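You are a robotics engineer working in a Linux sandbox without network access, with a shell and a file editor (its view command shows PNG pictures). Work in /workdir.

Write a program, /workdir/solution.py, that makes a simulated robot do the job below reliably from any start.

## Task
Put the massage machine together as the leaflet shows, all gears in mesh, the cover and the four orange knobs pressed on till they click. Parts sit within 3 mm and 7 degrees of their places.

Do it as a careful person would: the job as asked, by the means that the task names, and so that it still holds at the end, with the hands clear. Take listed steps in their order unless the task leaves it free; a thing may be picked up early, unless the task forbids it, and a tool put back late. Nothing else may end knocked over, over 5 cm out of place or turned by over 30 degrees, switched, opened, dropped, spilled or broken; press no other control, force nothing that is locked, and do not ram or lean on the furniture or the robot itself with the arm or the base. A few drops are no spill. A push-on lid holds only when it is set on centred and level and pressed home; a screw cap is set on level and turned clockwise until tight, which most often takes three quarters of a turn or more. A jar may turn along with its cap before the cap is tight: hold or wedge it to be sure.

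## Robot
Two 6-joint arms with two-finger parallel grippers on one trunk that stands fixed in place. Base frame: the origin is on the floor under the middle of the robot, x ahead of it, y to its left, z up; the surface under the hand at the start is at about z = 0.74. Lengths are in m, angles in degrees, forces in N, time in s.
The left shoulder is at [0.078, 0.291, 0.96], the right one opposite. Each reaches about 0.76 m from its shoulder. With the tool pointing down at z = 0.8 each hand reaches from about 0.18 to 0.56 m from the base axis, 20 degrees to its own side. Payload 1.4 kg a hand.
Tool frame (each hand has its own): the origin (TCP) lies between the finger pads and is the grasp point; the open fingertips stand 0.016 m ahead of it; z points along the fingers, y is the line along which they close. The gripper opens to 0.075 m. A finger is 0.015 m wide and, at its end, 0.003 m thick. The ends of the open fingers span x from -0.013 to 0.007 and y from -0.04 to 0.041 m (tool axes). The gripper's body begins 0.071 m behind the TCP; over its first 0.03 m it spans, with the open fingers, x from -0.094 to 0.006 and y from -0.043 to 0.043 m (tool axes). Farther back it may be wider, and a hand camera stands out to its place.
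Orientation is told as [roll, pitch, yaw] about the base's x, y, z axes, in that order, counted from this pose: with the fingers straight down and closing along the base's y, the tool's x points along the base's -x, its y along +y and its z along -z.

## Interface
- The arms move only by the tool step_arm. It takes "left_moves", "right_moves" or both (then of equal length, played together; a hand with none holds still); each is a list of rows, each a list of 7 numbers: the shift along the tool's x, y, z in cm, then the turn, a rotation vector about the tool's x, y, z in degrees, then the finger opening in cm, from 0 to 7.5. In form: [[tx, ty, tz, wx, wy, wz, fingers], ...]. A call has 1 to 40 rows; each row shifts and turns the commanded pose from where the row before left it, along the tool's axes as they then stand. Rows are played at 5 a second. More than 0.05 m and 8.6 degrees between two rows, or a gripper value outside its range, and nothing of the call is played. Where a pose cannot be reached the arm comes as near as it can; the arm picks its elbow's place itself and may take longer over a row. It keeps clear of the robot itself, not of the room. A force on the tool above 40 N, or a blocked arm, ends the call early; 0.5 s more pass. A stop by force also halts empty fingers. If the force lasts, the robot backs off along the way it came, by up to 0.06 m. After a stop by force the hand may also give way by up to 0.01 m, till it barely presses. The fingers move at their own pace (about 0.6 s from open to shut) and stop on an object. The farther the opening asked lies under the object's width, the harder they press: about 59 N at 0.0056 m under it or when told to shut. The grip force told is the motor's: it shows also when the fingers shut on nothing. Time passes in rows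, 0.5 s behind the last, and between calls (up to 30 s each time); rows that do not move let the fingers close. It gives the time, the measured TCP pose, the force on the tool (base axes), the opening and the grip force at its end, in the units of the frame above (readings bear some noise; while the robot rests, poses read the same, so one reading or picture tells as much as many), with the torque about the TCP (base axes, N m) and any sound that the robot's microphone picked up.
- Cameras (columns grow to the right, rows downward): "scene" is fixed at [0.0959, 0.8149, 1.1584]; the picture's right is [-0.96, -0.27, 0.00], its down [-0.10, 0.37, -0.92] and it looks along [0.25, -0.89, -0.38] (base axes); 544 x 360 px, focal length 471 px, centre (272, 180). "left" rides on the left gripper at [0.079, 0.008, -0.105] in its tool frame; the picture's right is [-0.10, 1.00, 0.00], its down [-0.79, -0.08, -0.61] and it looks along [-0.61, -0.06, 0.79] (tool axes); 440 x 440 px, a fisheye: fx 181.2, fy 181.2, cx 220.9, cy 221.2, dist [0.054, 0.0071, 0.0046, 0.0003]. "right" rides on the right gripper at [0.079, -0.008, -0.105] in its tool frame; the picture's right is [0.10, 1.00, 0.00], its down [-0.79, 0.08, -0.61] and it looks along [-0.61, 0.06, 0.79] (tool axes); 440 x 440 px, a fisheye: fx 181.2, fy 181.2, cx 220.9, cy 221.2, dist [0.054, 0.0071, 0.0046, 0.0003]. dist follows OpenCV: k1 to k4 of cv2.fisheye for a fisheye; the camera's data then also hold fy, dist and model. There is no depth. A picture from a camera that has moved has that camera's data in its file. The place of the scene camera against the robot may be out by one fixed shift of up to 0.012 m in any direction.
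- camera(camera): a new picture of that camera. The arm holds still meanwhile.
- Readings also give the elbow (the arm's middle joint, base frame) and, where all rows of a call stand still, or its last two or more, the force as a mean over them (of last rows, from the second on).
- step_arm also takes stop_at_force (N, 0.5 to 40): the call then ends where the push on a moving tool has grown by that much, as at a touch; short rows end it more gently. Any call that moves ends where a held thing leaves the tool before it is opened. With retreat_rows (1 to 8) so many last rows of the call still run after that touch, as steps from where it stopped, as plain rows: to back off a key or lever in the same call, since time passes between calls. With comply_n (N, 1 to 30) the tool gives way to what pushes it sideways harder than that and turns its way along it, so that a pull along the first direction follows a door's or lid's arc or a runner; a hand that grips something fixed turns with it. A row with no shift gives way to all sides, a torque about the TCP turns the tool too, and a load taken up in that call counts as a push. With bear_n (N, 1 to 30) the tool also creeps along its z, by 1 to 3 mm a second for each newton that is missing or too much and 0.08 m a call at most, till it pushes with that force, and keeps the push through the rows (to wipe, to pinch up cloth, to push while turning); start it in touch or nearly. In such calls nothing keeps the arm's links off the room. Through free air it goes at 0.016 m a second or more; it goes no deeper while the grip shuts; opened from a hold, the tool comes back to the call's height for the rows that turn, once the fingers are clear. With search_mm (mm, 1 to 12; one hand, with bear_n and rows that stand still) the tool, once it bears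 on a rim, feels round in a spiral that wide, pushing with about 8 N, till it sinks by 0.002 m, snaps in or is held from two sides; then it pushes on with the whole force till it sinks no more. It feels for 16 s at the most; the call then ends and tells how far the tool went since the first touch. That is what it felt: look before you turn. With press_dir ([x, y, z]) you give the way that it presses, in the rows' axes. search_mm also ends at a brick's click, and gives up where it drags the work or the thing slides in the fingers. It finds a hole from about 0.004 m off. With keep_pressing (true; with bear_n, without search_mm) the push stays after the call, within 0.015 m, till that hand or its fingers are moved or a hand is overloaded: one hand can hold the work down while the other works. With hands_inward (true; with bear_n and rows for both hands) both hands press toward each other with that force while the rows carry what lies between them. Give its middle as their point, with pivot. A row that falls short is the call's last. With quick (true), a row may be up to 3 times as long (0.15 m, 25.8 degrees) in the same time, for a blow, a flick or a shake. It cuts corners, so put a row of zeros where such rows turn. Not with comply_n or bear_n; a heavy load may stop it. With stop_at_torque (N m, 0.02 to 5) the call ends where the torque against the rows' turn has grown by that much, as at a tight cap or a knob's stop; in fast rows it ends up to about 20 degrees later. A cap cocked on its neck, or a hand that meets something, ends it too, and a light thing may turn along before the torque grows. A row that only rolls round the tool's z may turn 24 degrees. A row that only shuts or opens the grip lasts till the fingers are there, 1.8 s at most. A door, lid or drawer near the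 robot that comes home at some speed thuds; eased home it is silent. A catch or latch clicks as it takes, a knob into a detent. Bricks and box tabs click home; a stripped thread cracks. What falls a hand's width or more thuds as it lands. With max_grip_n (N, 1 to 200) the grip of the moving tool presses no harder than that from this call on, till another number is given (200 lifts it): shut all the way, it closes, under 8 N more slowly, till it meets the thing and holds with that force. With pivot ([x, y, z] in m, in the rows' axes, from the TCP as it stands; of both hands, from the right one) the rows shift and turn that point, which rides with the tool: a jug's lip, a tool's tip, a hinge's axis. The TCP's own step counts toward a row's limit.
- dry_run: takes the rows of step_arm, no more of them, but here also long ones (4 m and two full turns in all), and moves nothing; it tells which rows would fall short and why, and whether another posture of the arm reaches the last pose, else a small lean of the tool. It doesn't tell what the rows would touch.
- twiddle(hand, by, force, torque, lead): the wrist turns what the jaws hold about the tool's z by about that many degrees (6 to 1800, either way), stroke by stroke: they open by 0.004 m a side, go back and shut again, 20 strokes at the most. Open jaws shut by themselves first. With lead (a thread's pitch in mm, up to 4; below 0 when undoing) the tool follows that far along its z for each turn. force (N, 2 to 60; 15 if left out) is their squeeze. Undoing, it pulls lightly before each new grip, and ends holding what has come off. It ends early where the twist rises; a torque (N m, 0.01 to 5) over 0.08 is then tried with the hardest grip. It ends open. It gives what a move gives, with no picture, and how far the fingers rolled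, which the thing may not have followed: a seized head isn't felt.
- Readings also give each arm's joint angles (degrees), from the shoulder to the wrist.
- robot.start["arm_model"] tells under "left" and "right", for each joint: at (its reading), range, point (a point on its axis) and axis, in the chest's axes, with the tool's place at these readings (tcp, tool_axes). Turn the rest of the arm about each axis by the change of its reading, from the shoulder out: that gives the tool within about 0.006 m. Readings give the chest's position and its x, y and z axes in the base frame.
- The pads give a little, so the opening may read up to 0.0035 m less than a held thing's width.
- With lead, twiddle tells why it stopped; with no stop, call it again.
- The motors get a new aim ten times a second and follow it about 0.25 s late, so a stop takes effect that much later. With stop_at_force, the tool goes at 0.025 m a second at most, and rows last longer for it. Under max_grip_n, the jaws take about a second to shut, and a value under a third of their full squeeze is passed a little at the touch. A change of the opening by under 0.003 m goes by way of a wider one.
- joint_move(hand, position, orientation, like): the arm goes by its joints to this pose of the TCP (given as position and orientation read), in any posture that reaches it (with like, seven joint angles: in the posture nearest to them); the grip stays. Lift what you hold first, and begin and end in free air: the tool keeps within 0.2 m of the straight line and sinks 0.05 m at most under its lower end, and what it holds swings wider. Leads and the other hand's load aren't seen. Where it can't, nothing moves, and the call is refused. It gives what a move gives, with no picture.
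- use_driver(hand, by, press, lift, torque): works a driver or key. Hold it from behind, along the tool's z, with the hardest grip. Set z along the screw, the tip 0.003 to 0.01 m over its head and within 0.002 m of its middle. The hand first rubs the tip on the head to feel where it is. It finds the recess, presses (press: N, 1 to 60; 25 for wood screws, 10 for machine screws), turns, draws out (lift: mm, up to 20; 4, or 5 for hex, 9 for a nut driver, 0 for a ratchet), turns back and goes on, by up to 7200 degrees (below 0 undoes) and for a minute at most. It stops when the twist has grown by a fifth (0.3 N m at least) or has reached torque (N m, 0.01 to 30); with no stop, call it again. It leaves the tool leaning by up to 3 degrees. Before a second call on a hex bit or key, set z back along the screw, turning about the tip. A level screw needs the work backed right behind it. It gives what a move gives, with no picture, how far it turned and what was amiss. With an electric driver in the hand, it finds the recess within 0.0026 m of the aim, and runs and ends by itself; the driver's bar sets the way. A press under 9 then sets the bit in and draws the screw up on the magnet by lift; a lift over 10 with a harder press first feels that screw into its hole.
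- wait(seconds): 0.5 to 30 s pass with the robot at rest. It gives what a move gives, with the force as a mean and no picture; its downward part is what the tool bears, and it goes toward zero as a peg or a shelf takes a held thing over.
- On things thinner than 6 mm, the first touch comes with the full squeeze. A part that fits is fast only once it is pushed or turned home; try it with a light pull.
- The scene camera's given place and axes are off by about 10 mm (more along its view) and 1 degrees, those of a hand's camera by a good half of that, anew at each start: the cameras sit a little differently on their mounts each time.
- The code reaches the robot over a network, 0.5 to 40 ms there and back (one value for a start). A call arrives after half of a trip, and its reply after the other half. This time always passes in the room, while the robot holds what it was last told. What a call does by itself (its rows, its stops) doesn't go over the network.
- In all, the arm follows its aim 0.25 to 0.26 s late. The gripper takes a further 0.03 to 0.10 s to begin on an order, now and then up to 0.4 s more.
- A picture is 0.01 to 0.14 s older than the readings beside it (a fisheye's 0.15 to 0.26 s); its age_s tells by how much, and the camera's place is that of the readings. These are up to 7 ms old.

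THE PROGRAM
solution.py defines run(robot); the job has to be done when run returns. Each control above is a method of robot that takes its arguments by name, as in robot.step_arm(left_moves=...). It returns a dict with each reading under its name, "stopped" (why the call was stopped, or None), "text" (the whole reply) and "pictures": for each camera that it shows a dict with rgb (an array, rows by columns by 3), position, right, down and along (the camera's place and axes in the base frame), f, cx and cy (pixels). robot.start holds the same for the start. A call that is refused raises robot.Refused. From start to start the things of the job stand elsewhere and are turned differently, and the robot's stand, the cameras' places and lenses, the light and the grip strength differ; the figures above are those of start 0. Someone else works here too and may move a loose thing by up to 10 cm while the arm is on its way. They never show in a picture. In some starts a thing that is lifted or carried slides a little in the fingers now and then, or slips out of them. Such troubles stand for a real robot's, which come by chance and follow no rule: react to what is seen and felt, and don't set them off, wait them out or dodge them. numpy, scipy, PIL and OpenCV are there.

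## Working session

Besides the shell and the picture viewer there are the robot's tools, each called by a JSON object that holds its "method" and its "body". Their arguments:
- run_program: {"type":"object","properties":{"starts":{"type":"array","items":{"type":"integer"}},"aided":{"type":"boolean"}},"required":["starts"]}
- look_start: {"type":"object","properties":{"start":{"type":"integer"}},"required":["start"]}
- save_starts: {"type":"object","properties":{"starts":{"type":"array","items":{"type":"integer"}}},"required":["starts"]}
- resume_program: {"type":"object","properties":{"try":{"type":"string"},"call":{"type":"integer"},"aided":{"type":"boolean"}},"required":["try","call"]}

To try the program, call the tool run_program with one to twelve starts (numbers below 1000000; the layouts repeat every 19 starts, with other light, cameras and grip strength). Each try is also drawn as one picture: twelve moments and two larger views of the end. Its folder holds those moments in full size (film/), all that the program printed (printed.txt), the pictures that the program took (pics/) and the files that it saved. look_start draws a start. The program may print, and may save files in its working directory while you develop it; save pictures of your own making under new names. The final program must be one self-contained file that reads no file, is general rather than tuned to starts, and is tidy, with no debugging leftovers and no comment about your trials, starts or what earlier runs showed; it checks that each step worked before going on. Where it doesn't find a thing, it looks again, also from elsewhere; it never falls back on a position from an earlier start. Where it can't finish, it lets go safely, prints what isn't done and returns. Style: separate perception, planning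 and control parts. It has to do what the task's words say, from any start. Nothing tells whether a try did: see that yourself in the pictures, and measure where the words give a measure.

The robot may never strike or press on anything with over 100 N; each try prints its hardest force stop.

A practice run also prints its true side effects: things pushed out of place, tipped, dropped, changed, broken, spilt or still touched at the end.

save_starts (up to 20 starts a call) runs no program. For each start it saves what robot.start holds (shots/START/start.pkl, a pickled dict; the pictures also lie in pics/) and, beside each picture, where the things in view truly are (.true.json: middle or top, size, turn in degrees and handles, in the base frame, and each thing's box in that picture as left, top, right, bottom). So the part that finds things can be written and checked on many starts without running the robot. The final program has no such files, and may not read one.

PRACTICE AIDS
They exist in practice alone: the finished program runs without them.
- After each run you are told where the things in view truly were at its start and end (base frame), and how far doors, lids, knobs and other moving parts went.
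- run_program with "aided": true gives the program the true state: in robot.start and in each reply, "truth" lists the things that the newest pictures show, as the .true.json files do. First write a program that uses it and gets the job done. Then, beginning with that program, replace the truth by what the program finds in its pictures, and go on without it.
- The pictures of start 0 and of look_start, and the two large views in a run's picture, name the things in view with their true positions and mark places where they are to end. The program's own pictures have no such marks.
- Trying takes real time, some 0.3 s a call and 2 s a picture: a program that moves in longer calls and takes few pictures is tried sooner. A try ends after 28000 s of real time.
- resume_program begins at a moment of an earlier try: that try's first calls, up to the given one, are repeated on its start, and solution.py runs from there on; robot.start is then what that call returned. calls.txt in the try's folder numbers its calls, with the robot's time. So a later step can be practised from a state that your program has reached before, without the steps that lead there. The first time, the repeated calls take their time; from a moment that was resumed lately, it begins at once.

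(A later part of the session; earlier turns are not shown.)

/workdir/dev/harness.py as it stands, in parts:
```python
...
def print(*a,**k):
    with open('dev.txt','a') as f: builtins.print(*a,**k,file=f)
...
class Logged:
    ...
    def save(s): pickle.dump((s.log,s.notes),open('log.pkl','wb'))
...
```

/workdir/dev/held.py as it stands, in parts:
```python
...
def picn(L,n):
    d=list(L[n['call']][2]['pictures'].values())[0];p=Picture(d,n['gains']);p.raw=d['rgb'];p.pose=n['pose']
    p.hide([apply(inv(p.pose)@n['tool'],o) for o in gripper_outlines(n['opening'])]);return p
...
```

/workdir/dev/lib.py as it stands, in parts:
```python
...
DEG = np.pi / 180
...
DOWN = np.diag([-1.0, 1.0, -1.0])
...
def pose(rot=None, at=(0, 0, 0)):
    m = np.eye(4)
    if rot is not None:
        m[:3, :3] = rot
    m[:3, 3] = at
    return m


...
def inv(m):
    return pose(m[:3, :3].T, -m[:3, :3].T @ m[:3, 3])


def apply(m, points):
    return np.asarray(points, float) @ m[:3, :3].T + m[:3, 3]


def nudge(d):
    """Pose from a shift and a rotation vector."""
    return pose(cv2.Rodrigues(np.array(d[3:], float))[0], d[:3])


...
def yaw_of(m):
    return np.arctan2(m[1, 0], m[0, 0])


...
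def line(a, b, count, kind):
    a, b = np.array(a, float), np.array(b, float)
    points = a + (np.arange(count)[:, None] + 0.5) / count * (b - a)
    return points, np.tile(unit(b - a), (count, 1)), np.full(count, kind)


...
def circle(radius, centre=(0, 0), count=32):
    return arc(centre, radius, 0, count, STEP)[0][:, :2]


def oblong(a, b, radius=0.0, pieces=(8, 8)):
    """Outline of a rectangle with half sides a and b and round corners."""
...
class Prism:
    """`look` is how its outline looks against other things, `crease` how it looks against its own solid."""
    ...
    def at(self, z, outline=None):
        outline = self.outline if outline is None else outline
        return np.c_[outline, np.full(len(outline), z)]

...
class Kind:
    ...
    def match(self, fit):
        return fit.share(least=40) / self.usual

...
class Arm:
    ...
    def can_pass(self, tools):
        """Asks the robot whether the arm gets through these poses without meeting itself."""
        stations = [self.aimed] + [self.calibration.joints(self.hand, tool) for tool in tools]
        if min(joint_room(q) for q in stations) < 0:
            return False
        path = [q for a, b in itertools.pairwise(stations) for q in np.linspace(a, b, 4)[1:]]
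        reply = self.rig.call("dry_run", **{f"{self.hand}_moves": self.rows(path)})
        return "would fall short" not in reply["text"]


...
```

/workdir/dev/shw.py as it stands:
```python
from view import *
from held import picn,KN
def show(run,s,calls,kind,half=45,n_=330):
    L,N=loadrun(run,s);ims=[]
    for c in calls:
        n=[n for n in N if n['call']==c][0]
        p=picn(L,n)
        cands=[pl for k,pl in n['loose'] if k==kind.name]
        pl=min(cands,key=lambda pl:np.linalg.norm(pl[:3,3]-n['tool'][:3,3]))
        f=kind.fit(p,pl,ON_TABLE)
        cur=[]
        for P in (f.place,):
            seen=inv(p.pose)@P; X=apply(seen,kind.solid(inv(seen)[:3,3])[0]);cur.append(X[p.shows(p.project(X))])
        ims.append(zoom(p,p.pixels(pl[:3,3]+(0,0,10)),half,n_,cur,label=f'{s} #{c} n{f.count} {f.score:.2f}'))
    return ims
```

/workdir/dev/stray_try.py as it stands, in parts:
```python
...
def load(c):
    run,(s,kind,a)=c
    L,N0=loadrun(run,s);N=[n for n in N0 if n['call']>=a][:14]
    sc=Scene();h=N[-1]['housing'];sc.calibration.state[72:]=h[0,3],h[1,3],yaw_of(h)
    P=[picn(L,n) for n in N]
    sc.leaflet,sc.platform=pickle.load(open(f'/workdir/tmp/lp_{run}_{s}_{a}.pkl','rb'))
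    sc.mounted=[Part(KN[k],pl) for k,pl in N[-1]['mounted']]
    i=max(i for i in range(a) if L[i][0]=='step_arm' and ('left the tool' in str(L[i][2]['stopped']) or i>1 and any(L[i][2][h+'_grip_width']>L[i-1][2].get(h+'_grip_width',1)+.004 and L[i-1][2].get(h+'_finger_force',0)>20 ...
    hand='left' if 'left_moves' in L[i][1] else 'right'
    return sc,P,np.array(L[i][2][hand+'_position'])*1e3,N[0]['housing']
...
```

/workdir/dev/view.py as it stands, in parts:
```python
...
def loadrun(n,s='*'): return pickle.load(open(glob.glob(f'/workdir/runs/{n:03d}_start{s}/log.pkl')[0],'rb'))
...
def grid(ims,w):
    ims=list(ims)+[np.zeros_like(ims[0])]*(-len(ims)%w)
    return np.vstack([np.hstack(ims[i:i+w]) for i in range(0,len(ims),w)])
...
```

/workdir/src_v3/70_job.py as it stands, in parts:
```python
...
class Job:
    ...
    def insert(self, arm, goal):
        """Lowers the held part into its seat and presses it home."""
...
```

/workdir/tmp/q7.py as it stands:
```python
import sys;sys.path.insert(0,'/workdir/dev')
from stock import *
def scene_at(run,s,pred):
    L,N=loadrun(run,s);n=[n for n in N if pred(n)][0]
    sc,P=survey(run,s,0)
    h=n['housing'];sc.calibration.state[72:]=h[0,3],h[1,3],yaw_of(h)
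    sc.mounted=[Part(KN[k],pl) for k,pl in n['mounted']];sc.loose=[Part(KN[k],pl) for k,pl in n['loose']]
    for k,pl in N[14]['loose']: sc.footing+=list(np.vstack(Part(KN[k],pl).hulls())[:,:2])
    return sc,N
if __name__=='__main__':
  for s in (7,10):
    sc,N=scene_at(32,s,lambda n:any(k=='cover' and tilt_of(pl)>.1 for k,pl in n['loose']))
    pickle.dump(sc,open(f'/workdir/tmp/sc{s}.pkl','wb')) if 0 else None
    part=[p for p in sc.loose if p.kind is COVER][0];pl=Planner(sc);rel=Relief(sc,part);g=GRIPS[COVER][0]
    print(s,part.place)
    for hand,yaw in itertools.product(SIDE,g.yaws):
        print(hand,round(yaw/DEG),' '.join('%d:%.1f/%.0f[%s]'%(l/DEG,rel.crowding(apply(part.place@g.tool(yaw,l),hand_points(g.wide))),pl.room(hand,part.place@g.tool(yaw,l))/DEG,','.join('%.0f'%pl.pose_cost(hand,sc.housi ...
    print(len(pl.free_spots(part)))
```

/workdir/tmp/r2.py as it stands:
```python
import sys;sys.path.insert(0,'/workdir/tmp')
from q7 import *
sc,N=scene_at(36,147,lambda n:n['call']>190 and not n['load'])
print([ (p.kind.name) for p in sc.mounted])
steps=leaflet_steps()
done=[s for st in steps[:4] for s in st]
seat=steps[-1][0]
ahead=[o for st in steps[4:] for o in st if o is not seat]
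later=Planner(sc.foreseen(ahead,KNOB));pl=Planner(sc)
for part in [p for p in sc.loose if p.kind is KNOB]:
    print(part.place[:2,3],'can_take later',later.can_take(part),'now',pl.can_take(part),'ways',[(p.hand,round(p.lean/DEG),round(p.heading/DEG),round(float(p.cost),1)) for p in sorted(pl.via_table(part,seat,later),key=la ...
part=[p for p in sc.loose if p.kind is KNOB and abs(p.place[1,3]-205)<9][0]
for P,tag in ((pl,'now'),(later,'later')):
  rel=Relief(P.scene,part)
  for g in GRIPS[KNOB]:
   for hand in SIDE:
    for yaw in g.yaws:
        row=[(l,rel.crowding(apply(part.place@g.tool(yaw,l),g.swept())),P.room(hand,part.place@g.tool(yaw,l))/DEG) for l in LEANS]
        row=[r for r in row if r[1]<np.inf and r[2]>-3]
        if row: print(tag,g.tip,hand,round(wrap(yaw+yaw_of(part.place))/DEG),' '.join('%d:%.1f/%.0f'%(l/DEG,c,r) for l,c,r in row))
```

```bash
cd /workdir && export OMP_NUM_THREADS=1 OPENBLAS_NUM_THREADS=1; python - <<'P'
import glob,re,collections
import numpy as np
Z=collections.defaultdict(list)
for f in sorted(glob.glob('runs/0[23][0-9]_start*/dev.txt')):
    run=int(f[5:8])
    if run<25: continue
    kind=None;L=open(f).read().split('\n')
    for i,l in enumerate(L):
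        m=re.match(r'#\d+ t\d+ PICK (\w+)',l)
        if m: kind=m.group(1);pl=l
        m=re.search(r'at grasp .* z (-?[\d.]+)',l)
        if m:
            z=float(m.group(1));Z[kind].append(z)
            if z>4: print(f[5:18],pl[:70],'z',z,'|',[x[:50] for x in L[i+1:i+4] if 'gripped' in x][:1])
for k,v in Z.items(): print(k,len(v),np.percentile(v,[0,5,50,95,99,100]).round(1))
P
```

```text
025_start41/d #226 t345 PICK knob left lean -16 heading -0 width 28.6 cost 6.7 via t z 14.0 | ['Trying again, because the knob was not gripped.']
033_start15/d #31 t79 PICK drive gear right lean 20 heading 0 width 22 cost 2.2  z 4.4 | ['  #39 gripped True w20.4 [ 9.5  0.2 32.6]']
034_start19/d #98 t213 PICK motor left lean -24 heading 18 width 32 cost 6.5 via tab z 4.9 | ['  #106 gripped True w30.7 [ 2.   0.3 36. ]']
036_start138/ #333 t480 PICK knob left lean -4 heading 45 width 28.6 cost 2.3  z 13.9 | ['Trying again, because the knob was not gripped.']
036_start157/ #328 t489 PICK knob left lean -4 heading 45 width 28.6 cost 2.3  z 14.4 | ['Trying again, because the knob was not gripped.']
battery 86 [-3.8 -2.7  0.   2.1  2.4  2.4]
motor 129 [-3.  -1.5  0.3  2.   2.4  4.9]
idler 118 [-3.4 -1.3  0.4  2.1  2.4  2.5]
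drive 179 [-3.9 -2.9  0.2  1.6  2.7  4.4]
cover 100 [-1.7 -1.1 -0.   0.8  1.7  1.9]
disc 160 [-1.4 -0.8  0.3  1.7  2.1  3.5]
knob 220 [-6.1 -2.4 -0.2  1.2 11.7 14.4]
```

```bash
cd /workdir/tmp && export OMP_NUM_THREADS=1 OPENBLAS_NUM_THREADS=1; time python r2.py 2>&1 | cut -c1-170 | head -50; grep -n "PICK\|Trying\|Stopped\|stock" ../runs/036_start147/dev.txt | cut -c1-260 | tail -22
```

```text
['battery', 'motor', 'idler', 'idler']
[325.89 322.59] can_take later True now True ways [('left', 0, 0, 2.3), ('left', 0, 15, 2.3), ('left', 0, 30, 2.3), ('left', 0, 45, 2.3)]
[268.94  29.44] can_take later True now True ways [('left', 0, 225, 3.3), ('left', 0, 225, 3.3), ('left', 0, 225, 3.3), ('left', 0, 225, 3.3)]
[272.01 115.03] can_take later True now True ways [('right', 0, 165, 3.6), ('right', 0, 165, 3.6), ('right', 0, 165, 3.6), ('right', 0, 165, 4.1)]
[269.43 205.27] can_take later False now False ways [('right', -4, 180, 6.8), ('right', -4, 180, 7.1), ('right', -4, 180, 7.1)]
now 5.5 left -150 0:3.0/2
now 5.5 right 180 0:0.3/0 -4:1.0/9
now 9.5 left -150 0:3.0/1
now 9.5 right 180 -4:0.3/8
later 5.5 left -150 0:3.0/2
later 5.5 right 180 0:0.3/0 -4:1.0/9
later 9.5 left -150 0:3.0/1
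later 9.5 right 180 -4:0.3/8
6:#31 t79 PICK battery right lean 20 heading -6 width 52 cost 1.5 
23:#58 t119 PICK motor left lean 0 heading 75 width 14 cost 0.2 
30:Trying again, because a part slipped out of the left hand.
33:stock [('mot', 473, 111), ('idl', 624, -220), ('idl', 578, 73), ('dri', 557, -18), ('dri', 572, 202), ('cov', 364, -148), ('dis', 400, 440), ('dis', 476, 304), ('kno', 326, 323), ('kno', 269, 29), ('kno', 272, 115), ('kno', 269, 205)] housing [373.9 117.6] 
35:#101 t215 PICK motor left lean 0 heading 40 width 14 cost 0.3 
66:#151 t280 PICK idler right lean 30 heading 1 width 16 cost 3.7 
82:#177 t314 PICK idler left lean 30 heading 1 width 16 cost 3.7 
99:#201 t344 PICK drive gear left lean 20 heading -1 width 22 cost 1.5 
118:#222 t370 PICK drive gear left lean 30 heading -21 width 22 cost 3.0 
136:#245 t399 PICK cover left lean 20 heading -93 width 21 cost 1.5 
153:#272 t433 PICK disc left lean 0 heading -53 width 22.5 cost 1.0 
169:#293 t457 PICK disc left lean 0 heading -43 width 22.5 cost 1.0 
185:#314 t495 PICK knob left lean 0 heading -0 width 28.6 cost 0.3 
205:#338 t538 PICK knob left lean 0 heading -135 width 28.6 cost 1.3 
224:#362 t574 PICK knob right lean 10 heading 165 width 28.6 cost 4.3 
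248:Trying again, because no knob was found within reach.
249:stock [('kno', 269, 206)] housing [375.5 121.6] -90 missing []
256:Trying again, because no knob was found within reach.
257:stock [('kno', 270, 207)] housing [375.6 122.1] -90 missing []
264:Trying again, because no knob was found within reach.
265:stock [('kno', 269, 207)] housing [375.6 122.6] -90 missing []
271:Stopped, because no knob was found within reach. Not in place: knob.
real	0m32.823s
user	0m32.663s
sys	0m0.132s
```

```bash
cd /workdir && export OMP_NUM_THREADS=1 OPENBLAS_NUM_THREADS=1; cat dev/calls.py; cd dev; python calls.py 36 157 326 342 | cut -c1-230; python calls.py 36 138 331 346 | cut -c1-230; grep -n "PICK knob" ../runs/0[23]*_start{5,24,100,119,138,157}/dev.txt | cut -c1-140
```

```text
from shw import *
run,s,a,b=map(int,sys.argv[1:5]);L,N=loadrun(run,s)
for c in range(a,b+1):
    name,k,r=L[c]
    h=next((x for x in SIDE if x+'_moves' in k),k.get('hand') or k.get('camera'))
    if h+'_position' in r: print(c,name,h[0],len(k.get(h+'_moves',[])),r['time'],np.array(r[h+'_position'])*1e3,r[h+'_orientation'],'F',r[h+'_wrist_force'],'w',r[h+'_grip_width']*1e3,r.get('heard') or '',r.get('stopped') or '')
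    else: print(c,name,[(t['centre'],t['yaw'],t['tilt']) for t in r.get('truth') or [] if sys.argv[5:] and sys.argv[5] in t['name']])
326 dry_run []
327 step_arm l 20 488.9 [229.4 143.1 807.6] [-0.3, 4.4, 46.6] F [-0.1, -0.1, 1.8] w 48.300000000000004  
328 camera []
329 step_arm l 5 490.6 [219.1 142.8 780.5] [-0.5, 4.5, 46.8] F [0.0, 2.8, 10.5] w 48.0  
330 camera []
331 step_arm l 3 491.8 [215.4 140.6 778.6] [-0.1, 5.6, 46.9] F [0.4, 0.7, 6.0] w 48.0  
332 step_arm l 3 493.0 [215.7 140.7 778.2] [-0.3, 5.3, 46.8] F [1.9, 1.5, 7.1] w 48.0  
333 step_arm l 3 494.2 [215.7 140.5 777.9] [-0.4, 5.3, 46.8] F [1.3, 0.1, 8.9] w 48.0  
334 step_arm l 4 495.5 [214.  141.2 774.6] [0.2, 5.2, 47.1] F [-4.5, 6.1, 28.6] w 47.5  
335 step_arm l 2 496.5 [212.8 141.4 773.9] [0.3, 5.6, 46.6] F [-6.1, 5.1, 29.0] w 47.5  
336 step_arm l 2 497.4 [212.9 141.3 773.9] [0.4, 5.5, 46.9] F [-5.3, 4.9, 29.9] w 47.5  
337 step_arm l 3 498.5 [212.9 139.3 775.4] [0.1, 8.0, 48.0] F [-4.4, 6.0, 31.3] w 47.300000000000004  
338 step_arm l 3 499.7 [212.  137.7 775.7] [-0.3, 9.0, 48.1] F [-4.0, 6.7, 30.2] w 47.300000000000004  
339 step_arm l 3 500.8 [212.1 137.2 775.8] [-0.6, 9.1, 48.3] F [-6.7, 6.9, 28.9] w 47.300000000000004  
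340 step_arm l 2 502.1 [219.7 131.  762.8] [-3.1, 8.3, 47.9] F [-0.9, 1.4, 3.7] w 0.0  
341 step_arm l 2 503.4 [208.2 140.7 759.3] [0.7, 8.2, 48.4] F [-1.3, 2.6, 4.0] w 49.0  
342 step_arm l 6 505.2 [209.7 141.1 804.4] [0.3, 8.1, 48.5] F [0.2, 0.0, -3.1] w 49.0  
331 dry_run []
332 step_arm l 26 480.1 [230.3 140.8 808.3] [0.0, 4.0, 47.3] F [0.6, 0.7, 2.9] w 48.5  
333 camera []
334 step_arm l 5 481.7 [220.6 140.4 782.1] [-0.2, 4.1, 47.1] F [-0.2, 2.7, 10.7] w 48.0  
335 camera []
336 step_arm l 4 483.1 [216.  139.7 776.8] [0.3, 5.3, 47.2] F [-5.9, 5.4, 29.8] w 47.5  
337 step_arm l 3 484.2 [216.1 139.9 776.4] [0.3, 5.2, 47.2] F [-5.9, 6.8, 32.2] w 47.5  
338 step_arm l 4 485.5 [215.5 139.7 776.4] [0.3, 5.7, 47.2] F [-7.0, 7.0, 32.0] w 47.5  
339 step_arm l 3 486.6 [213.4 139.  774.8] [0.4, 6.5, 47.0] F [-4.6, 4.4, 32.1] w 47.5  
340 step_arm l 3 487.7 [214.3 138.9 775.4] [-0.1, 7.1, 47.4] F [-4.8, 4.6, 30.4] w 47.5  
341 step_arm l 3 488.8 [213.4 137.6 775.5] [-0.3, 7.3, 47.0] F [-4.7, 6.4, 31.5] w 47.5  
342 step_arm l 2 490.1 [219.4 131.  774.1] [-2.4, 8.2, 46.7] F [-2.4, 4.1, 23.1] w 22.2  
343 step_arm l 2 491.2 [210.4 139.5 774.1] [-0.2, 7.8, 47.2] F [-7.1, 7.2, 28.5] w 47.300000000000004  
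344 step_arm l 7 493.1 [212.  139.2 820.6] [-0.9, 7.8, 47.2] F [0.3, -0.2, -2.8] w 48.300000000000004  
345 dry_run []
346 step_arm l 6 495.6 [230.7 142.9 803.2] [0.2, 4.2, 47.6] F [-0.9, 0.7, 2.4] w 48.300000000000004  
../runs/022_start5/dev.txt:112:#172 t260 PICK knob left lean 20 heading -75 width 28.6 cost 3.5 via table
../runs/022_start5/dev.txt:169:#258 t377 PICK knob left lean 0 heading -0 width 28.6 cost 0.3 
../runs/022_start5/dev.txt:189:#285 t411 PICK knob left lean 0 heading 45 width 28.6 cost 0.3 
../runs/022_start5/dev.txt:209:#313 t449 PICK knob left lean 0 heading 61 width 28.6 cost 0.3 
../runs/022_start5/dev.txt:229:#343 t492 PICK knob left lean -4 heading 45 width 28.6 cost 2.5 
../runs/024_start24/dev.txt:73:#121 t192 PICK knob left lean 20 heading -75 width 28.6 cost 3.5 via table
../runs/024_start24/dev.txt:167:#248 t351 PICK knob left lean 0 heading -0 width 28.6 cost 0.3 
../runs/024_start24/dev.txt:187:#274 t386 PICK knob left lean 0 heading 45 width 28.6 cost 0.3 
../runs/024_start24/dev.txt:207:#299 t421 PICK knob left lean 0 heading 61 width 28.6 cost 0.3 
../runs/024_start24/dev.txt:227:#325 t456 PICK knob left lean -4 heading 45 width 28.6 cost 2.3 
../runs/028_start100/dev.txt:76:#122 t214 PICK knob left lean 30 heading -75 width 28.6 cost 5.2 via table
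../runs/036_start138/dev.txt:74:#123 t207 PICK knob left lean 20 heading -75 width 28.6 cost 5.0 via table
../runs/036_start138/dev.txt:168:#248 t365 PICK knob left lean 0 heading -0 width 28.6 cost 0.3 
../runs/036_start138/dev.txt:188:#274 t401 PICK knob left lean 0 heading 45 width 28.6 cost 0.3 
../runs/036_start138/dev.txt:208:#298 t435 PICK knob left lean 0 heading 61 width 28.6 cost 0.3 
../runs/036_start138/dev.txt:228:#326 t469 PICK knob left lean 0 heading -90 width 28.6 cost 1.3 
../runs/036_start138/dev.txt:232:#333 t480 PICK knob left lean -4 heading 45 width 28.6 cost 2.3 
../runs/036_start138/dev.txt:239:#347 t496 PICK knob left lean -4 heading 45 width 28.6 cost 2.3 
../runs/036_start138/dev.txt:266:#410 t569 PICK knob left lean -16 heading 60 width 28.6 cost 3.9 
../runs/036_start157/dev.txt:74:#129 t223 PICK knob left lean 20 heading -75 width 28.6 cost 3.8 via table
../runs/036_start157/dev.txt:168:#252 t386 PICK knob left lean 0 heading -0 width 28.6 cost 0.3 
../runs/036_start157/dev.txt:188:#276 t419 PICK knob left lean 0 heading 45 width 28.6 cost 0.3 
../runs/036_start157/dev.txt:208:#302 t455 PICK knob left lean 0 heading 61 width 28.6 cost 0.3 
../runs/036_start157/dev.txt:228:#328 t489 PICK knob left lean -4 heading 45 width 28.6 cost 2.3 
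../runs/036_start157/dev.txt:241:#378 t566 PICK knob left lean 0 heading -0 width 28.6 cost 0.3 grep: ../runs/0[23]*_start119/dev.txt: No such file or directory
```

```bash
cd /workdir && export OMP_NUM_THREADS=1 OPENBLAS_NUM_THREADS=1; cat dev/shw.py | head -40; cat > tmp/s1.py <<'P'
import sys;sys.path.insert(0,'/workdir/dev')
from stock import *
ims=[]
for s,cs in ((157,(328,330)),(138,(333,335))):
    L,N=loadrun(36,s)
    for c in cs:
        n=[n for n in N if n['call']==c][0]
        P=picn(L,n)
        ims.append(cv2.resize(L[c][2]['pictures'][n['hand']]['rgb'],None,fx=1.5,fy=1.5))
        print(n['housing'][:2,3],yaw_of(n['housing'])/DEG,[(k,p[:3,3].round()) for k,p in n['loose']],n['tool'][:3,3])
    print([(k,(n['housing']@p)[:3,3].round()) for k,p in n['mounted'] if k in('disc','knob')])
    print([ (t['name'],t['centre']) for t in (L[0][2].get('truth') or [])])
save(grid(ims,2))
P
python tmp/s1.py
```

```text
from view import *
from held import picn,KN
def show(run,s,calls,kind,half=45,n_=330):
    L,N=loadrun(run,s);ims=[]
    for c in calls:
        n=[n for n in N if n['call']==c][0]
        p=picn(L,n)
        cands=[pl for k,pl in n['loose'] if k==kind.name]
        pl=min(cands,key=lambda pl:np.linalg.norm(pl[:3,3]-n['tool'][:3,3]))
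        f=kind.fit(p,pl,ON_TABLE)
        cur=[]
        for P in (f.place,):
            seen=inv(p.pose)@P; X=apply(seen,kind.solid(inv(seen)[:3,3])[0]);cur.append(X[p.shows(p.project(X))])
        ims.append(zoom(p,p.pixels(pl[:3,3]+(0,0,10)),half,n_,cur,label=f'{s} #{c} n{f.count} {f.score:.2f}'))
    return ims
[343.73  43.19] -89.04449930587978 [('knob', array([218., 147., 740.]))] [227.55 148.39 809.06]
[343.7   43.13] -89.04527037509204 [('knob', array([217., 147., 740.]))] [218.61 149.34 781.83]
[('disc', array([343., 103., 798.])), ('disc', array([345., -17., 798.])), ('knob', array([341., 132., 806.])), ('knob', array([345.,  74., 806.])), ('knob', array([373., -13., 806.]))]
[]
[343.76  42.47] -88.94579451070379 [('knob', array([218., 146., 740.]))] [228.82 146.86 810.33]
[343.78  42.42] -88.9512029231715 [('knob', array([217., 147., 741.]))] [219.14 147.63 783.5 ]
[('disc', array([343., 103., 798.])), ('disc', array([345., -18., 798.])), ('knob', array([343.,  74., 806.])), ('knob', array([342., 132., 806.])), ('knob', array([373., -13., 806.]))]
[]
```

View /workdir/tmp/a.png

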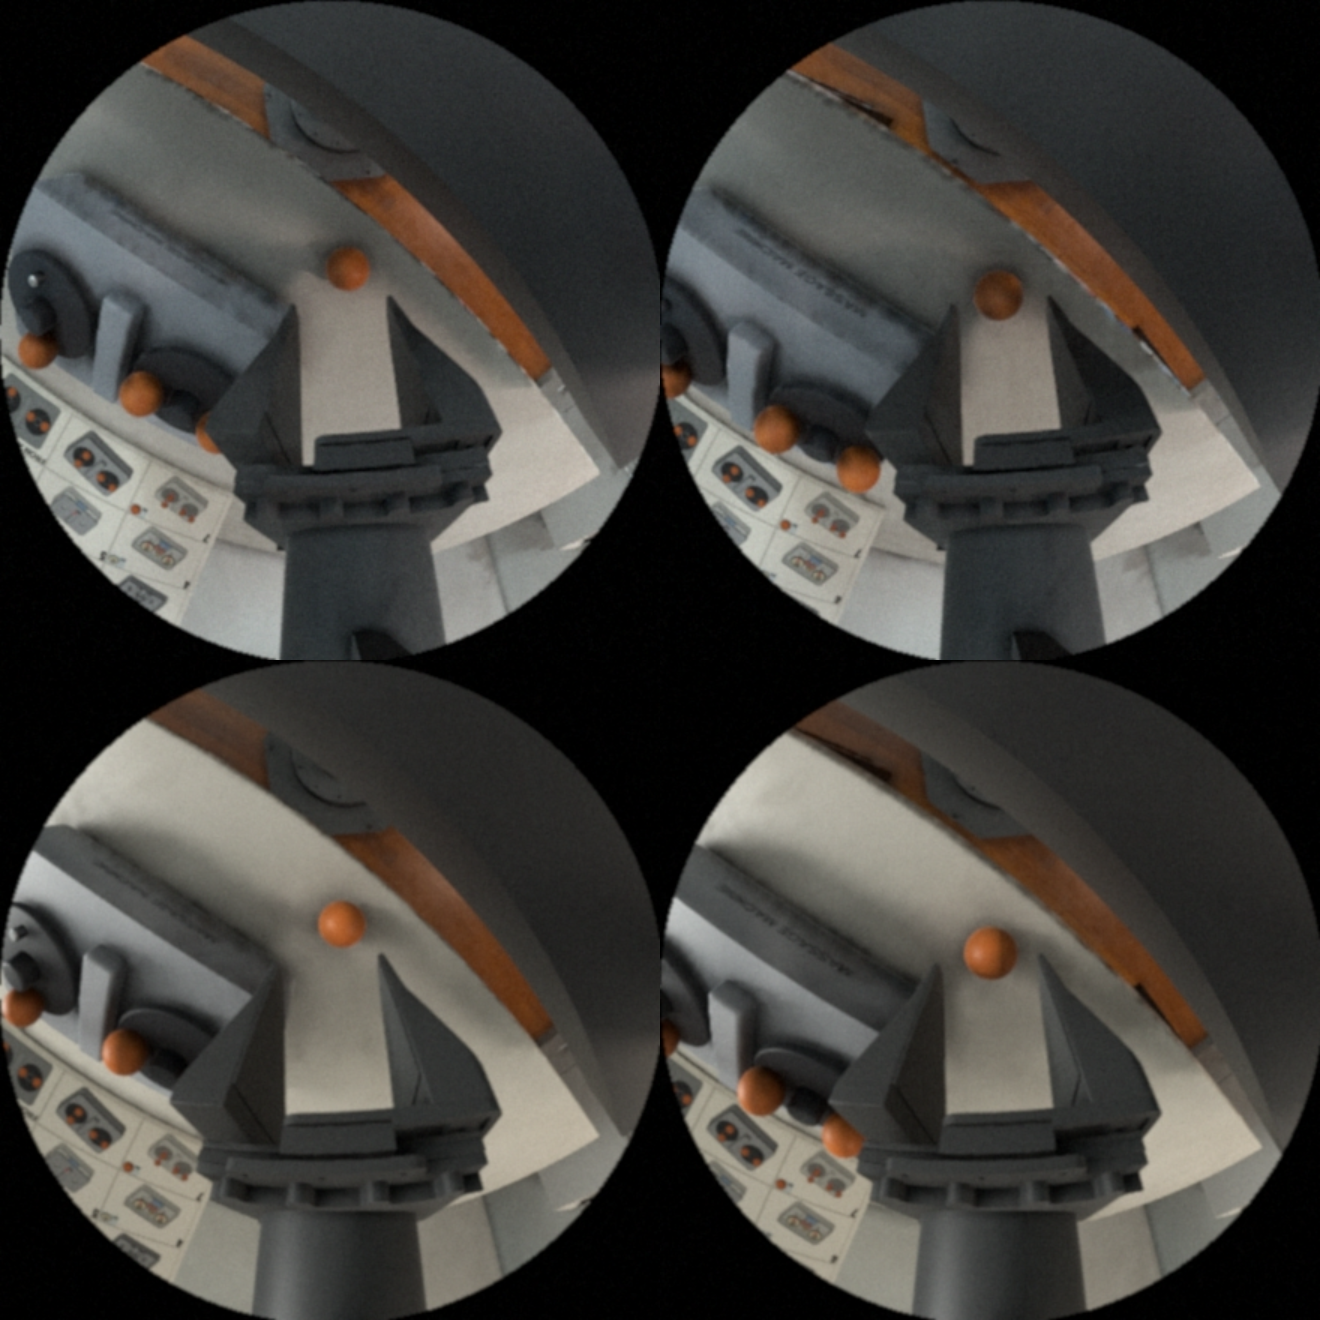

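```bash
cd /workdir && export OMP_NUM_THREADS=1 OPENBLAS_NUM_THREADS=1; grep -n "FINGER" -A6 src/30_shapes.py | head -60; cat > tmp/s2.py <<'P'
import sys;sys.path.insert(0,'/workdir/dev')
from stock import *
def reading(r,h):
    return pose(Rotation.from_euler("xyz", r[h+"_orientation"], degrees=True).as_matrix()@DOWN,np.array(r[h+'_position'])*1e3)
for run,s,c0,cs in ((36,157,330,(329,333,334,336,341)),(36,138,335,(334,336,338,343)),(22,5,347,range(346,352)),(24,24,329,range(328,334))):
    L,N=loadrun(run,s)
    n=[n for n in N if n['call']>=c0-1][0];h=n['hand']
    ref=[i for i in range(n['call'],0,-1) if h+'_position' in L[i][2]][0]
    corr=n['tool']@inv(reading(L[ref][2],h))
    print(run,s,n['call'])
    for c in cs:
        r=L[c][2]
        if h+'_position' not in r: continue
        T=corr@reading(r,h);w=r[h+'_grip_width']*1e3
        X=apply(inv(T)@n['housing'],Prism(oblong(110,75,14.5,(40,40)),0,0).at(53))
        X=X[(X[:,0]>-70)&(X[:,0]<10)];X[:,1]=np.abs(X[:,1])-w/2
        X=X[X[:,1]<24];X=X[np.argsort(X[:,0])]
        print(c,'F',r[h+'_wrist_force'],'T',r[h+'_torque'],'w %.0f'%w,X[::max(1,len(X)//5)].round(0).tolist())
P
python tmp/s2.py
```

```text
4:FINGER = np.array([(5.5, 0, 16), (5.5, 2.85, 16), (4.7, 7.1, -6.3), (6.4, 14.3, -29.3), (6.9, 23.2, -52.3),
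5-                   (6.9, 26, -62), (-20, 26, -62), (-60, 2.5, -62), (-51.8, 2.46, -35.3),
6-                   (-22.7, 0.33, -3.3), (-5.9, 0, 16)])
7-MOTOR_RING = (-15.1, 27.8)
8-POSTS = (-60.15, -15.05, 15.05, 60.15)
9-
10-
--
23:        finger = (FINGER + (0, opening / 2, 0)) * (1, s, 1)
24-        outlines += [finger, np.vstack([finger[:6], (6.9, s * (opening / 2 + 1), -62)])]
25-    return outlines
26-
27-
28-def fingers_shape(opening):
29-    edges = (((5.5, 3.15, 14), (4.7, 7.1, -6.3), 7), ((4.7, 7.6, -8.3), (6.4, 14.3, -29.3), 8),
36 157 330
329 F [0.0, 2.8, 10.5] T [0.09, -0.57, 0.06] w 48 [[-50.0, 23.0, -15.0], [-48.0, 20.0, -15.0], [-45.0, 18.0, -14.0], [-41.0, 15.0, -14.0], [-35.0, 14.0, -14.0], [-30.0, 16.0, -13.0], [-25.0, 19.0, -13.0], [-22.0, 22.0, -13.0]]
333 F [1.3, 0.1, 8.9] T [0.14, -0.51, 0.17] w 48 [[-53.0, 24.0, -18.0], [-51.0, 21.0, -18.0], [-49.0, 19.0, -18.0], [-44.0, 16.0, -18.0], [-39.0, 15.0, -17.0], [-33.0, 16.0, -17.0], [-29.0, 20.0, -16.0], [-25.0, 23.0, -16.0]]
334 F [-4.5, 6.1, 28.6] T [0.08, -1.58, 0.4] w 48 [[-51.0, 23.0, -22.0], [-49.0, 21.0, -22.0], [-44.0, 18.0, -21.0], [-39.0, 17.0, -21.0], [-33.0, 18.0, -20.0], [-29.0, 22.0, -20.0]]
336 F [-5.3, 4.9, 29.9] T [0.16, -1.67, 0.31] w 48 [[-50.0, 22.0, -23.0], [-45.0, 19.0, -23.0], [-40.0, 18.0, -22.0], [-34.0, 19.0, -22.0], [-29.0, 22.0, -21.0]]
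341 F [-1.3, 2.6, 4.0] T [-0.07, 0.02, 0.07] w 49 [[-44.0, 22.0, -40.0], [-39.0, 21.0, -39.0], [-33.0, 22.0, -38.0]]
36 138 335
334 F [-0.2, 2.7, 10.7] T [0.11, -0.58, 0.07] w 48 [[-52.0, 24.0, -13.0], [-50.0, 21.0, -13.0], [-48.0, 19.0, -13.0], [-46.0, 17.0, -13.0], [-41.0, 14.0, -13.0], [-36.0, 13.0, -12.0], [-30.0, 14.0, -12.0], [-25.0, 18.0, -11.0], [-22.0, 21.0, -11.0]]
336 F [-5.9, 5.4, 29.8] T [0.14, -1.52, 0.37] w 48 [[-51.0, 22.0, -20.0], [-49.0, 20.0, -20.0], [-44.0, 17.0, -19.0], [-38.0, 16.0, -19.0], [-33.0, 17.0, -18.0], [-28.0, 21.0, -18.0]]
338 F [-7.0, 7.0, 32.0] T [0.13, -1.76, 0.39] w 48 [[-51.0, 23.0, -21.0], [-49.0, 21.0, -21.0], [-44.0, 18.0, -20.0], [-38.0, 17.0, -20.0], [-33.0, 18.0, -19.0], [-28.0, 21.0, -19.0]]
343 F [-7.1, 7.2, 28.5] T [0.02, -1.86, 0.49] w 47 [[-47.0, 22.0, -24.0], [-41.0, 21.0, -23.0], [-36.0, 22.0, -23.0]]
22 5 354
346 F [-1.8, 0.6, 2.3] T [-0.06, -0.12, 0.06] w 48 [[-45.0, 21.0, -21.0], [-40.0, 20.0, -21.0], [-34.0, 22.0, -21.0]]
347 F [-2.3, 2.4, 5.5] T [-0.02, -0.17, 0.12] w 48 [[-45.0, 22.0, -22.0], [-39.0, 21.0, -22.0], [-34.0, 22.0, -21.0]]
348 F [-4.1, 2.5, 7.9] T [0.01, -0.27, 0.2] w 48 [[-44.0, 22.0, -22.0], [-39.0, 21.0, -22.0], [-33.0, 22.0, -21.0]]
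349 F [-0.9, 0.9, 5.9] T [0.07, -0.16, 0.09] w 48 [[-39.0, 23.0, -39.0]]
350 F [2.8, -0.5, 7.5] T [0.11, -0.1, 0.15] w 48 [[-38.0, 23.0, -39.0]]
351 F [-0.9, 1.3, 8.9] T [-0.03, -0.11, 0.12] w 48 [[-38.0, 23.0, -39.0]]
24 24 336
328 F [3.0, -0.5, -0.4] T [-0.02, -0.05, -0.03] w 48 [[-44.0, 23.0, -22.0], [-38.0, 22.0, -22.0], [-33.0, 23.0, -22.0]]
329 F [-3.5, 1.7, 3.4] T [-0.03, -0.15, 0.07] w 48 [[-44.0, 23.0, -23.0], [-38.0, 22.0, -22.0], [-33.0, 23.0, -22.0]]
330 F [-4.8, 3.5, 4.7] T [-0.03, -0.27, 0.13] w 48 [[-45.0, 23.0, -24.0], [-39.0, 22.0, -23.0], [-33.0, 23.0, -23.0]]
331 F [0.8, 1.1, 6.2] T [-0.03, -0.13, 0.04] w 48 [[-37.0, 24.0, -38.0]]
332 F [-1.3, 1.3, 9.6] T [-0.07, -0.09, 0.16] w 48 [[-37.0, 23.0, -38.0]]
333 F [1.8, 2.9, 8.8] T [-0.01, -0.16, 0.08] w 48 [[-37.0, 23.0, -38.0]]
```

```bash
cd /workdir && export OMP_NUM_THREADS=1 OPENBLAS_NUM_THREADS=1; cat > tmp/s3.py <<'P'
import sys;sys.path.insert(0,'/workdir/dev')
from stock import *
import glob,re
def reading(r,h):
    return pose(Rotation.from_euler("xyz", r[h+"_orientation"], degrees=True).as_matrix()@DOWN,np.array(r[h+'_position'])*1e3)
def one(f):
    run,s=map(int,re.findall(r'\d+',f)[:2])
    try: L,N=loadrun(run,s)
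    except Exception: return []
    out=[]
    for n,nx in zip(N,N[1:]):
        h=n['hand']
        if 'tool' not in n or n['tool'][2,3]>830: continue
        ref=[i for i in range(n['call'],0,-1) if h+'_position' in L[i][2]][0]
        corr=n['tool']@inv(reading(L[ref][2],h))
        top=53 if any(k=='cover' for k,_ in n['mounted']) else 50
        for c in range(n['call'],nx['call']):
            r=L[c][2]
            if h+'_position' not in r or h+'_moves' not in L[c][1] or 'bear_n' in L[c][1]: continue
            T=corr@reading(r,h);w=r[h+'_grip_width']*1e3
            if np.linalg.norm((T-n['tool'])[:3,3])>45: continue
            X=apply(inv(T)@n['housing'],Prism(oblong(110,75,14.5,(80,60)),0,0).at(top))
            X[:,1]=np.abs(X[:,1])-w/2
            X=X[(X[:,0]>-100)&(X[:,0]<14)&(X[:,1]<30)&(X[:,1]>-3)&(X[:,2]<8)]
            if len(X): out.append((run,s,c,r[h+'_wrist_force'][2],n['load'] is not None,X))
    return out
from multiprocessing import Pool
fs=[f for f in sorted(glob.glob('runs/0[23][0-9]_start*/log.pkl')) if int(f[5:8]) in (21,22,23,24,25,28,30,36,33)]
with Pool(2) as p: R=sum(p.map(one,fs,1),[])
pickle.dump(R,open('tmp/s3.pkl','wb'));print(len(fs),len(R))
P
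time python tmp/s3.py; cat > tmp/s4.py <<'P'
import pickle,numpy as np,cv2
R=pickle.load(open('/workdir/tmp/s3.pkl','rb'))
bands=[(8,-2),(-2,-10),(-10,-16),(-16,-20),(-20,-24),(-24,-30),(-30,-38),(-38,-60)]
ims=[]
for a,b in bands:
    im=np.full((200,600,3),255,np.uint8)
    for x in range(-100,11,10): cv2.line(im,((x+102)*5,0),((x+102)*5,200),(220,220,220) if x else (120,120,120),1)
    for y in range(0,31,10): cv2.line(im,(0,180-y*5),(600,180-y*5),(220,220,220) if y else (120,120,120),1)
    for hot in (0,1):
      for run,s,c,F,load,X in R:
        if (F>15)!=hot: continue
        for x,y,z in X[(X[:,2]<=a)&(X[:,2]>b)]:
            cv2.circle(im,(int((x+102)*5),int(180-y*5)),1,(0,0,255) if hot else ((200,120,0) if load else (0,140,0)),-1)
    cv2.putText(im,f'z {a}..{b}',(5,15),0,.5,(0,0,0));ims.append(im)
cv2.imwrite('/workdir/tmp/a.png',np.vstack([np.hstack(ims[i:i+2]) for i in range(0,8,2)]))
P
python tmp/s4.py
```

```text
100 1245
real	0m7.108s
user	0m5.157s
sys	0m2.853s
```

View /workdir/tmp/a.png

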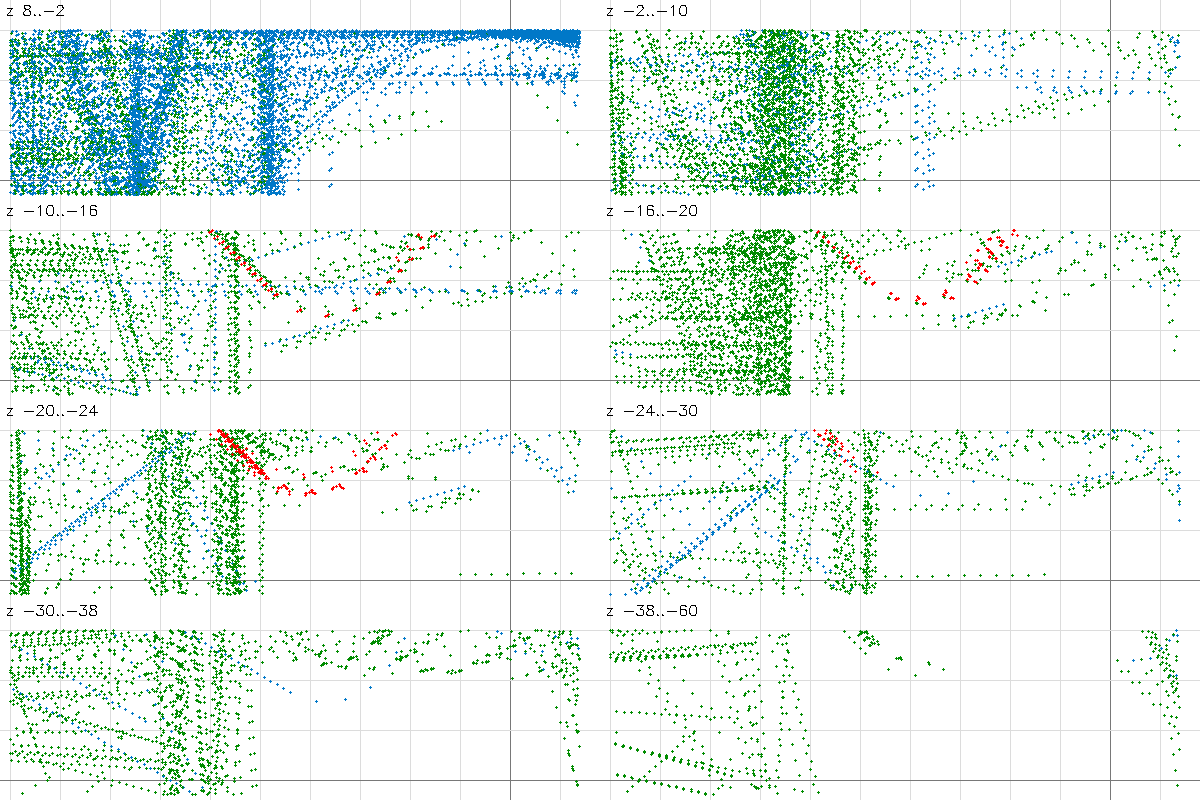

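```bash
cd /workdir && export OMP_NUM_THREADS=1 OPENBLAS_NUM_THREADS=1; ls shots | tr '\n' ' '; ls shots/0 shots/0/pics; ls runs/036_start147; cat tmp/l.py; python - <<'P'
import pickle
L,N=pickle.load(open('runs/028_start100/log.pkl','rb'))
for t in L[0][2]['truth']: print(t)
P
```

```text
0 1 10 11 12 13 14 15 16 17 18 2 3 4 5 6 7 8 9 shots/0:
pics
start.pkl

shots/0/pics:
000_left.json
000_left.png
000_left.true.json
000_right.json
000_right.png
000_right.true.json
000_scene.json
000_scene.png
000_scene.true.json
calls.txt
dev.txt
film
film.png
log.pkl
pics
printed.txt
solution.py
import json,glob,pickle
for s in range(19):
    th={}
    for c in ['scene','left','right']:
        d=json.load(open(f'shots/{s}/pics/000_{c}.true.json'))
        for t in d['things']:
            th[(t['name'],tuple(t['centre']))]=t
    st=pickle.load(open(f'shots/{s}/start.pkl','rb'))
    print('start',s,st['left_position'],st['right_position'],st['pictures']['scene']['position'],st['chest position'])
    print('   '+'; '.join(f"{k[0].split()[-1] if 'gear' not in k[0] else k[0].replace(' gear','').replace('gear ','')} {k[1][0]:.3f},{k[1][1]:.3f},{t['yaw']:.0f}"+(f" z{t['foot_top_z'][0]} {t['size']}" if 'housing' in k[0] else '') +(' TILT' if t['tilt']>1 and 'leaf' not in k[0] else '') for k,t in sorted(th.items())))
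{'name': 'machine housing', 'centre': [0.345, 0.038, 0.765], 'size': [0.22, 0.15, 0.05], 'yaw': -89.0, 'tilt': 0, 'foot_top_z': [0.74, 0.79]}
{'name': 'gear motor', 'centre': [0.556, 0.249, 0.76], 'size': [0.032, 0.032, 0.04], 'yaw': 15.0, 'tilt': 0, 'foot_top_z': [0.74, 0.78]}
{'name': 'battery pack', 'centre': [0.552, -0.145, 0.757], 'size': [0.052, 0.022, 0.034], 'yaw': -63.0, 'tilt': 0, 'foot_top_z': [0.74, 0.774]}
{'name': 'idler gear', 'centre': [0.492, 0.287, 0.75], 'size': [0.034, 0.034, 0.021], 'yaw': -76.0, 'tilt': 0, 'foot_top_z': [0.74, 0.761]}
{'name': 'drive gear', 'centre': [0.49, 0.115, 0.761], 'size': [0.064, 0.064, 0.042], 'yaw': -37.0, 'tilt': 0, 'foot_top_z': [0.74, 0.782]}
{'name': 'kneading disc', 'centre': [0.395, 0.309, 0.751], 'size': [0.086, 0.086, 0.022], 'yaw': 100.0, 'tilt': 0, 'foot_top_z': [0.74, 0.762]}
{'name': 'idler gear', 'centre': [0.511, -0.235, 0.75], 'size': [0.034, 0.034, 0.021], 'yaw': -158.0, 'tilt': 0, 'foot_top_z': [0.74, 0.761]}
{'name': 'drive gear', 'centre': [0.457, -0.121, 0.761], 'size': [0.064, 0.064, 0.042], 'yaw': 1.0, 'tilt': 0, 'foot_top_z': [0.74, 0.782]}
{'name': 'kneading disc', 'centre': [0.264, 0.22, 0.751], 'size': [0.086, 0.086, 0.022], 'yaw': -90.0, 'tilt': 0, 'foot_top_z': [0.74, 0.762]}
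{'name': 'massage knob', 'centre': [0.22, 0.142, 0.753], 'size': [0.029, 0.029, 0.027], 'yaw': 160.0, 'tilt': 0, 'foot_top_z': [0.74, 0.767]}
{'name': 'massage knob', 'centre': [0.262, 0.302, 0.753], 'size': [0.029, 0.029, 0.027], 'yaw': -34.0, 'tilt': 0, 'foot_top_z': [0.74, 0.767]}
{'name': 'massage knob', 'centre': [0.231, 0.079, 0.753], 'size': [0.029, 0.029, 0.027], 'yaw': -49.0, 'tilt': 0, 'foot_top_z': [0.74, 0.767]}
{'name': 'massage knob', 'centre': [0.382, 0.213, 0.753], 'size': [0.029, 0.029, 0.027], 'yaw': -113.0, 'tilt': 0, 'foot_top_z': [0.74, 0.767]}
{'name': 'machine cover', 'centre': [0.35, -0.289, 0.752], 'size': [0.22, 0.15, 0.025], 'yaw': -2.0, 'tilt': 0, 'foot_top_z': [0.74, 0.765]}
{'name': 'machine leaflet', 'centre': [0.699, 0.025, 0.873], 'size': [0.42, 0.193, 0.265], 'yaw': -93.0, 'tilt': 0, 'foot_top_z': [0.74, 1.005]}
```

```bash
cd /workdir && export OMP_NUM_THREADS=1 OPENBLAS_NUM_THREADS=1; cat > tmp/s5.py <<'P'
import sys;sys.path.insert(0,'/workdir/dev')
from stock import *
import glob,re,json
W={'battery':'battery','motor':'motor','idler':'idler','drive gear':'drive','cover':'cover','disc':'disc','knob':'knob'}
def layout(s):
    th={}
    for c in ['scene','left','right']:
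        for t in json.load(open(f'/workdir/shots/{s%19}/pics/000_{c}.true.json'))['things']: th[(t['name'],tuple(t['centre']))]=t
    return list(th.values())
def one(f):
    run,s=map(int,re.findall(r'\d+',f)[:2])
    try: L,N=loadrun(run,s)
    except Exception: return None
    T=layout(s);out=[]
    H=[t for t in T if 'housing' in t['name']][0]
    h=N[-1]['housing'][:2,3];d=h-np.array(H['centre'][:2])*1e3
    if np.linalg.norm(d)>15:
        first=next(n['call'] for n in N[3:] if np.linalg.norm(n['housing'][:2,3]-h)<10)
        out.append(('housing',d.round().tolist(),'at',h.round().tolist(),'call',first))
    seen=set()
    for n in N:
        if any(k=='cover' for k,_ in n['mounted']) : pass
        for k,pl in n['loose']:
            c=[np.array(t['centre'][:2])*1e3 for t in T if W[k] in t['name']]
            if not c: continue
            d=min((pl[:2,3]-x for x in c),key=np.linalg.norm)
            key=(k,)
            if np.linalg.norm(d)>20 and key not in seen and n['call']<45: seen.add(key);out.append((k,d.round().tolist(),'at',pl[:2,3].round().tolist(),'call',n['call']))
    return run,s,out
from multiprocessing import Pool
fs=[f for f in sorted(glob.glob('runs/0[23][0-9]_start*/log.pkl')) if int(f[5:8]) in (23,24,25,28,30,36)]
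with Pool(2) as p:
    R=[r for r in p.map(one,fs,1) if r]
for r in R:
    if r[2]: print(r)
print(len(R))
P
python tmp/s5.py | cut -c1-200
```

```text
(23, 9, [('drive gear', [-47.0, -28.0], 'at', [615.0, -144.0], 'call', 31)])
(24, 31, [('battery', [32.0, 82.0], 'at', [527.0, -48.0], 'call', 34)])
(25, 41, [('idler', [-18.0, 9.0], 'at', [456.0, 225.0], 'call', 31), ('disc', [-19.0, 8.0], 'at', [333.0, 260.0], 'call', 31), ('knob', [-21.0, 11.0], 'at', [516.0, 290.0], 'call', 31)])
(28, 104, [('housing', [41.0, -53.0], 'at', [549.0, -164.0], 'call', 57)])
(28, 111, [('housing', [-23.0, 47.0], 'at', [388.0, 87.0], 'call', 39)])
(30, 134, [('housing', [-11.0, 39.0], 'at', [444.0, 59.0], 'call', 40)])
(36, 147, [('housing', [-29.0, 45.0], 'at', [376.0, 123.0], 'call', 18)])
72
```

```bash
cd /workdir && export OMP_NUM_THREADS=1 OPENBLAS_NUM_THREADS=1; cat > tmp/s6.py <<'P'
import sys;sys.path.insert(0,'/workdir/dev')
from stock import *
import glob,re
def reading(r,h):
    return pose(Rotation.from_euler("xyz", r[h+"_orientation"], degrees=True).as_matrix()@DOWN,np.array(r[h+'_position'])*1e3)
def one(f):
    run,s=map(int,re.findall(r'\d+',f)[:2])
    try: L,N=loadrun(run,s)
    except Exception: return []
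    out=[];last=None
    for name,k,r in L:
        if 'left_position' in r: last=r
        if name!='dry_run': continue
        h='left' if 'left_moves' in k else 'right';T=reading(last,h);Ts=[]
        for row in k[h+'_moves']:
            T=T@nudge(np.r_[np.array(row[:3])*10,np.radians(row[3:6])]);Ts.append(T)
        out.append((run,s,h,Ts,row[6]*10,r['text']))
    return out
from multiprocessing import Pool
fs=[f for f in sorted(glob.glob('runs/0[23][0-9]_start*/log.pkl')) if int(f[5:8])>=21]
with Pool(2) as p: R=sum(p.map(one,fs,1),[])
pickle.dump(R,open('tmp/s6.pkl','wb'));print(len(R),sum('would fall' in r[-1] for r in R))
import collections
bad=[r for r in R if 'would fall' in r[-1]]
print(bad[0][-1]);print(bad[-1][-1])
print(collections.Counter(re.sub(r'[-\d.]+','N',r[-1])[:260] for r in bad).most_common(6))
P
python tmp/s6.py
```

```text
2087 191
left hand would fall short: row 3, 4, 5, 6, 7, 8, 9 (row 3: the arm would meet the robot's body; short by 0.008 m and 0.0 degrees; another posture of the arm reaches the last pose)
left hand would fall short: row 4, 5, 6, 7, 8 (row 4: the arm would meet the robot's body; short by 0.006 m and 0.0 degrees; another posture of the arm reaches the last pose)
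[("left hand would fall short: row N, N, N, N, N, N, N (row N: the arm would meet the robot's body; short by N m and N degrees; another posture of the arm reaches the last pose)", 58), ("right hand would fall short: row N, N, N, N, N (row N: the arm would meet the robot's body; short by N m and N degrees; another posture of the arm reaches the last pose)", 31), ("right hand would fall short: row N (row N: the arm would meet the robot's body; short by N m and N degrees; another posture of the arm reaches the last pose)", 26), ("right hand would fall short: row N, N, N (row N: the arm would meet the robot's body; short by N m and N degrees; another posture of the arm reaches the last pose)", 25), ("left hand would fall short: row N, N, N, N, N (row N: the arm would meet the robot's body; short by N m and N degrees; another posture of the arm reaches the last pose)", 12), ("left hand would fall short: row N, N, N, N, N, N (row N: the arm would meet the robot's body; short by N m and N degrees; another posture of the arm reaches the last pose)", 10)]
```

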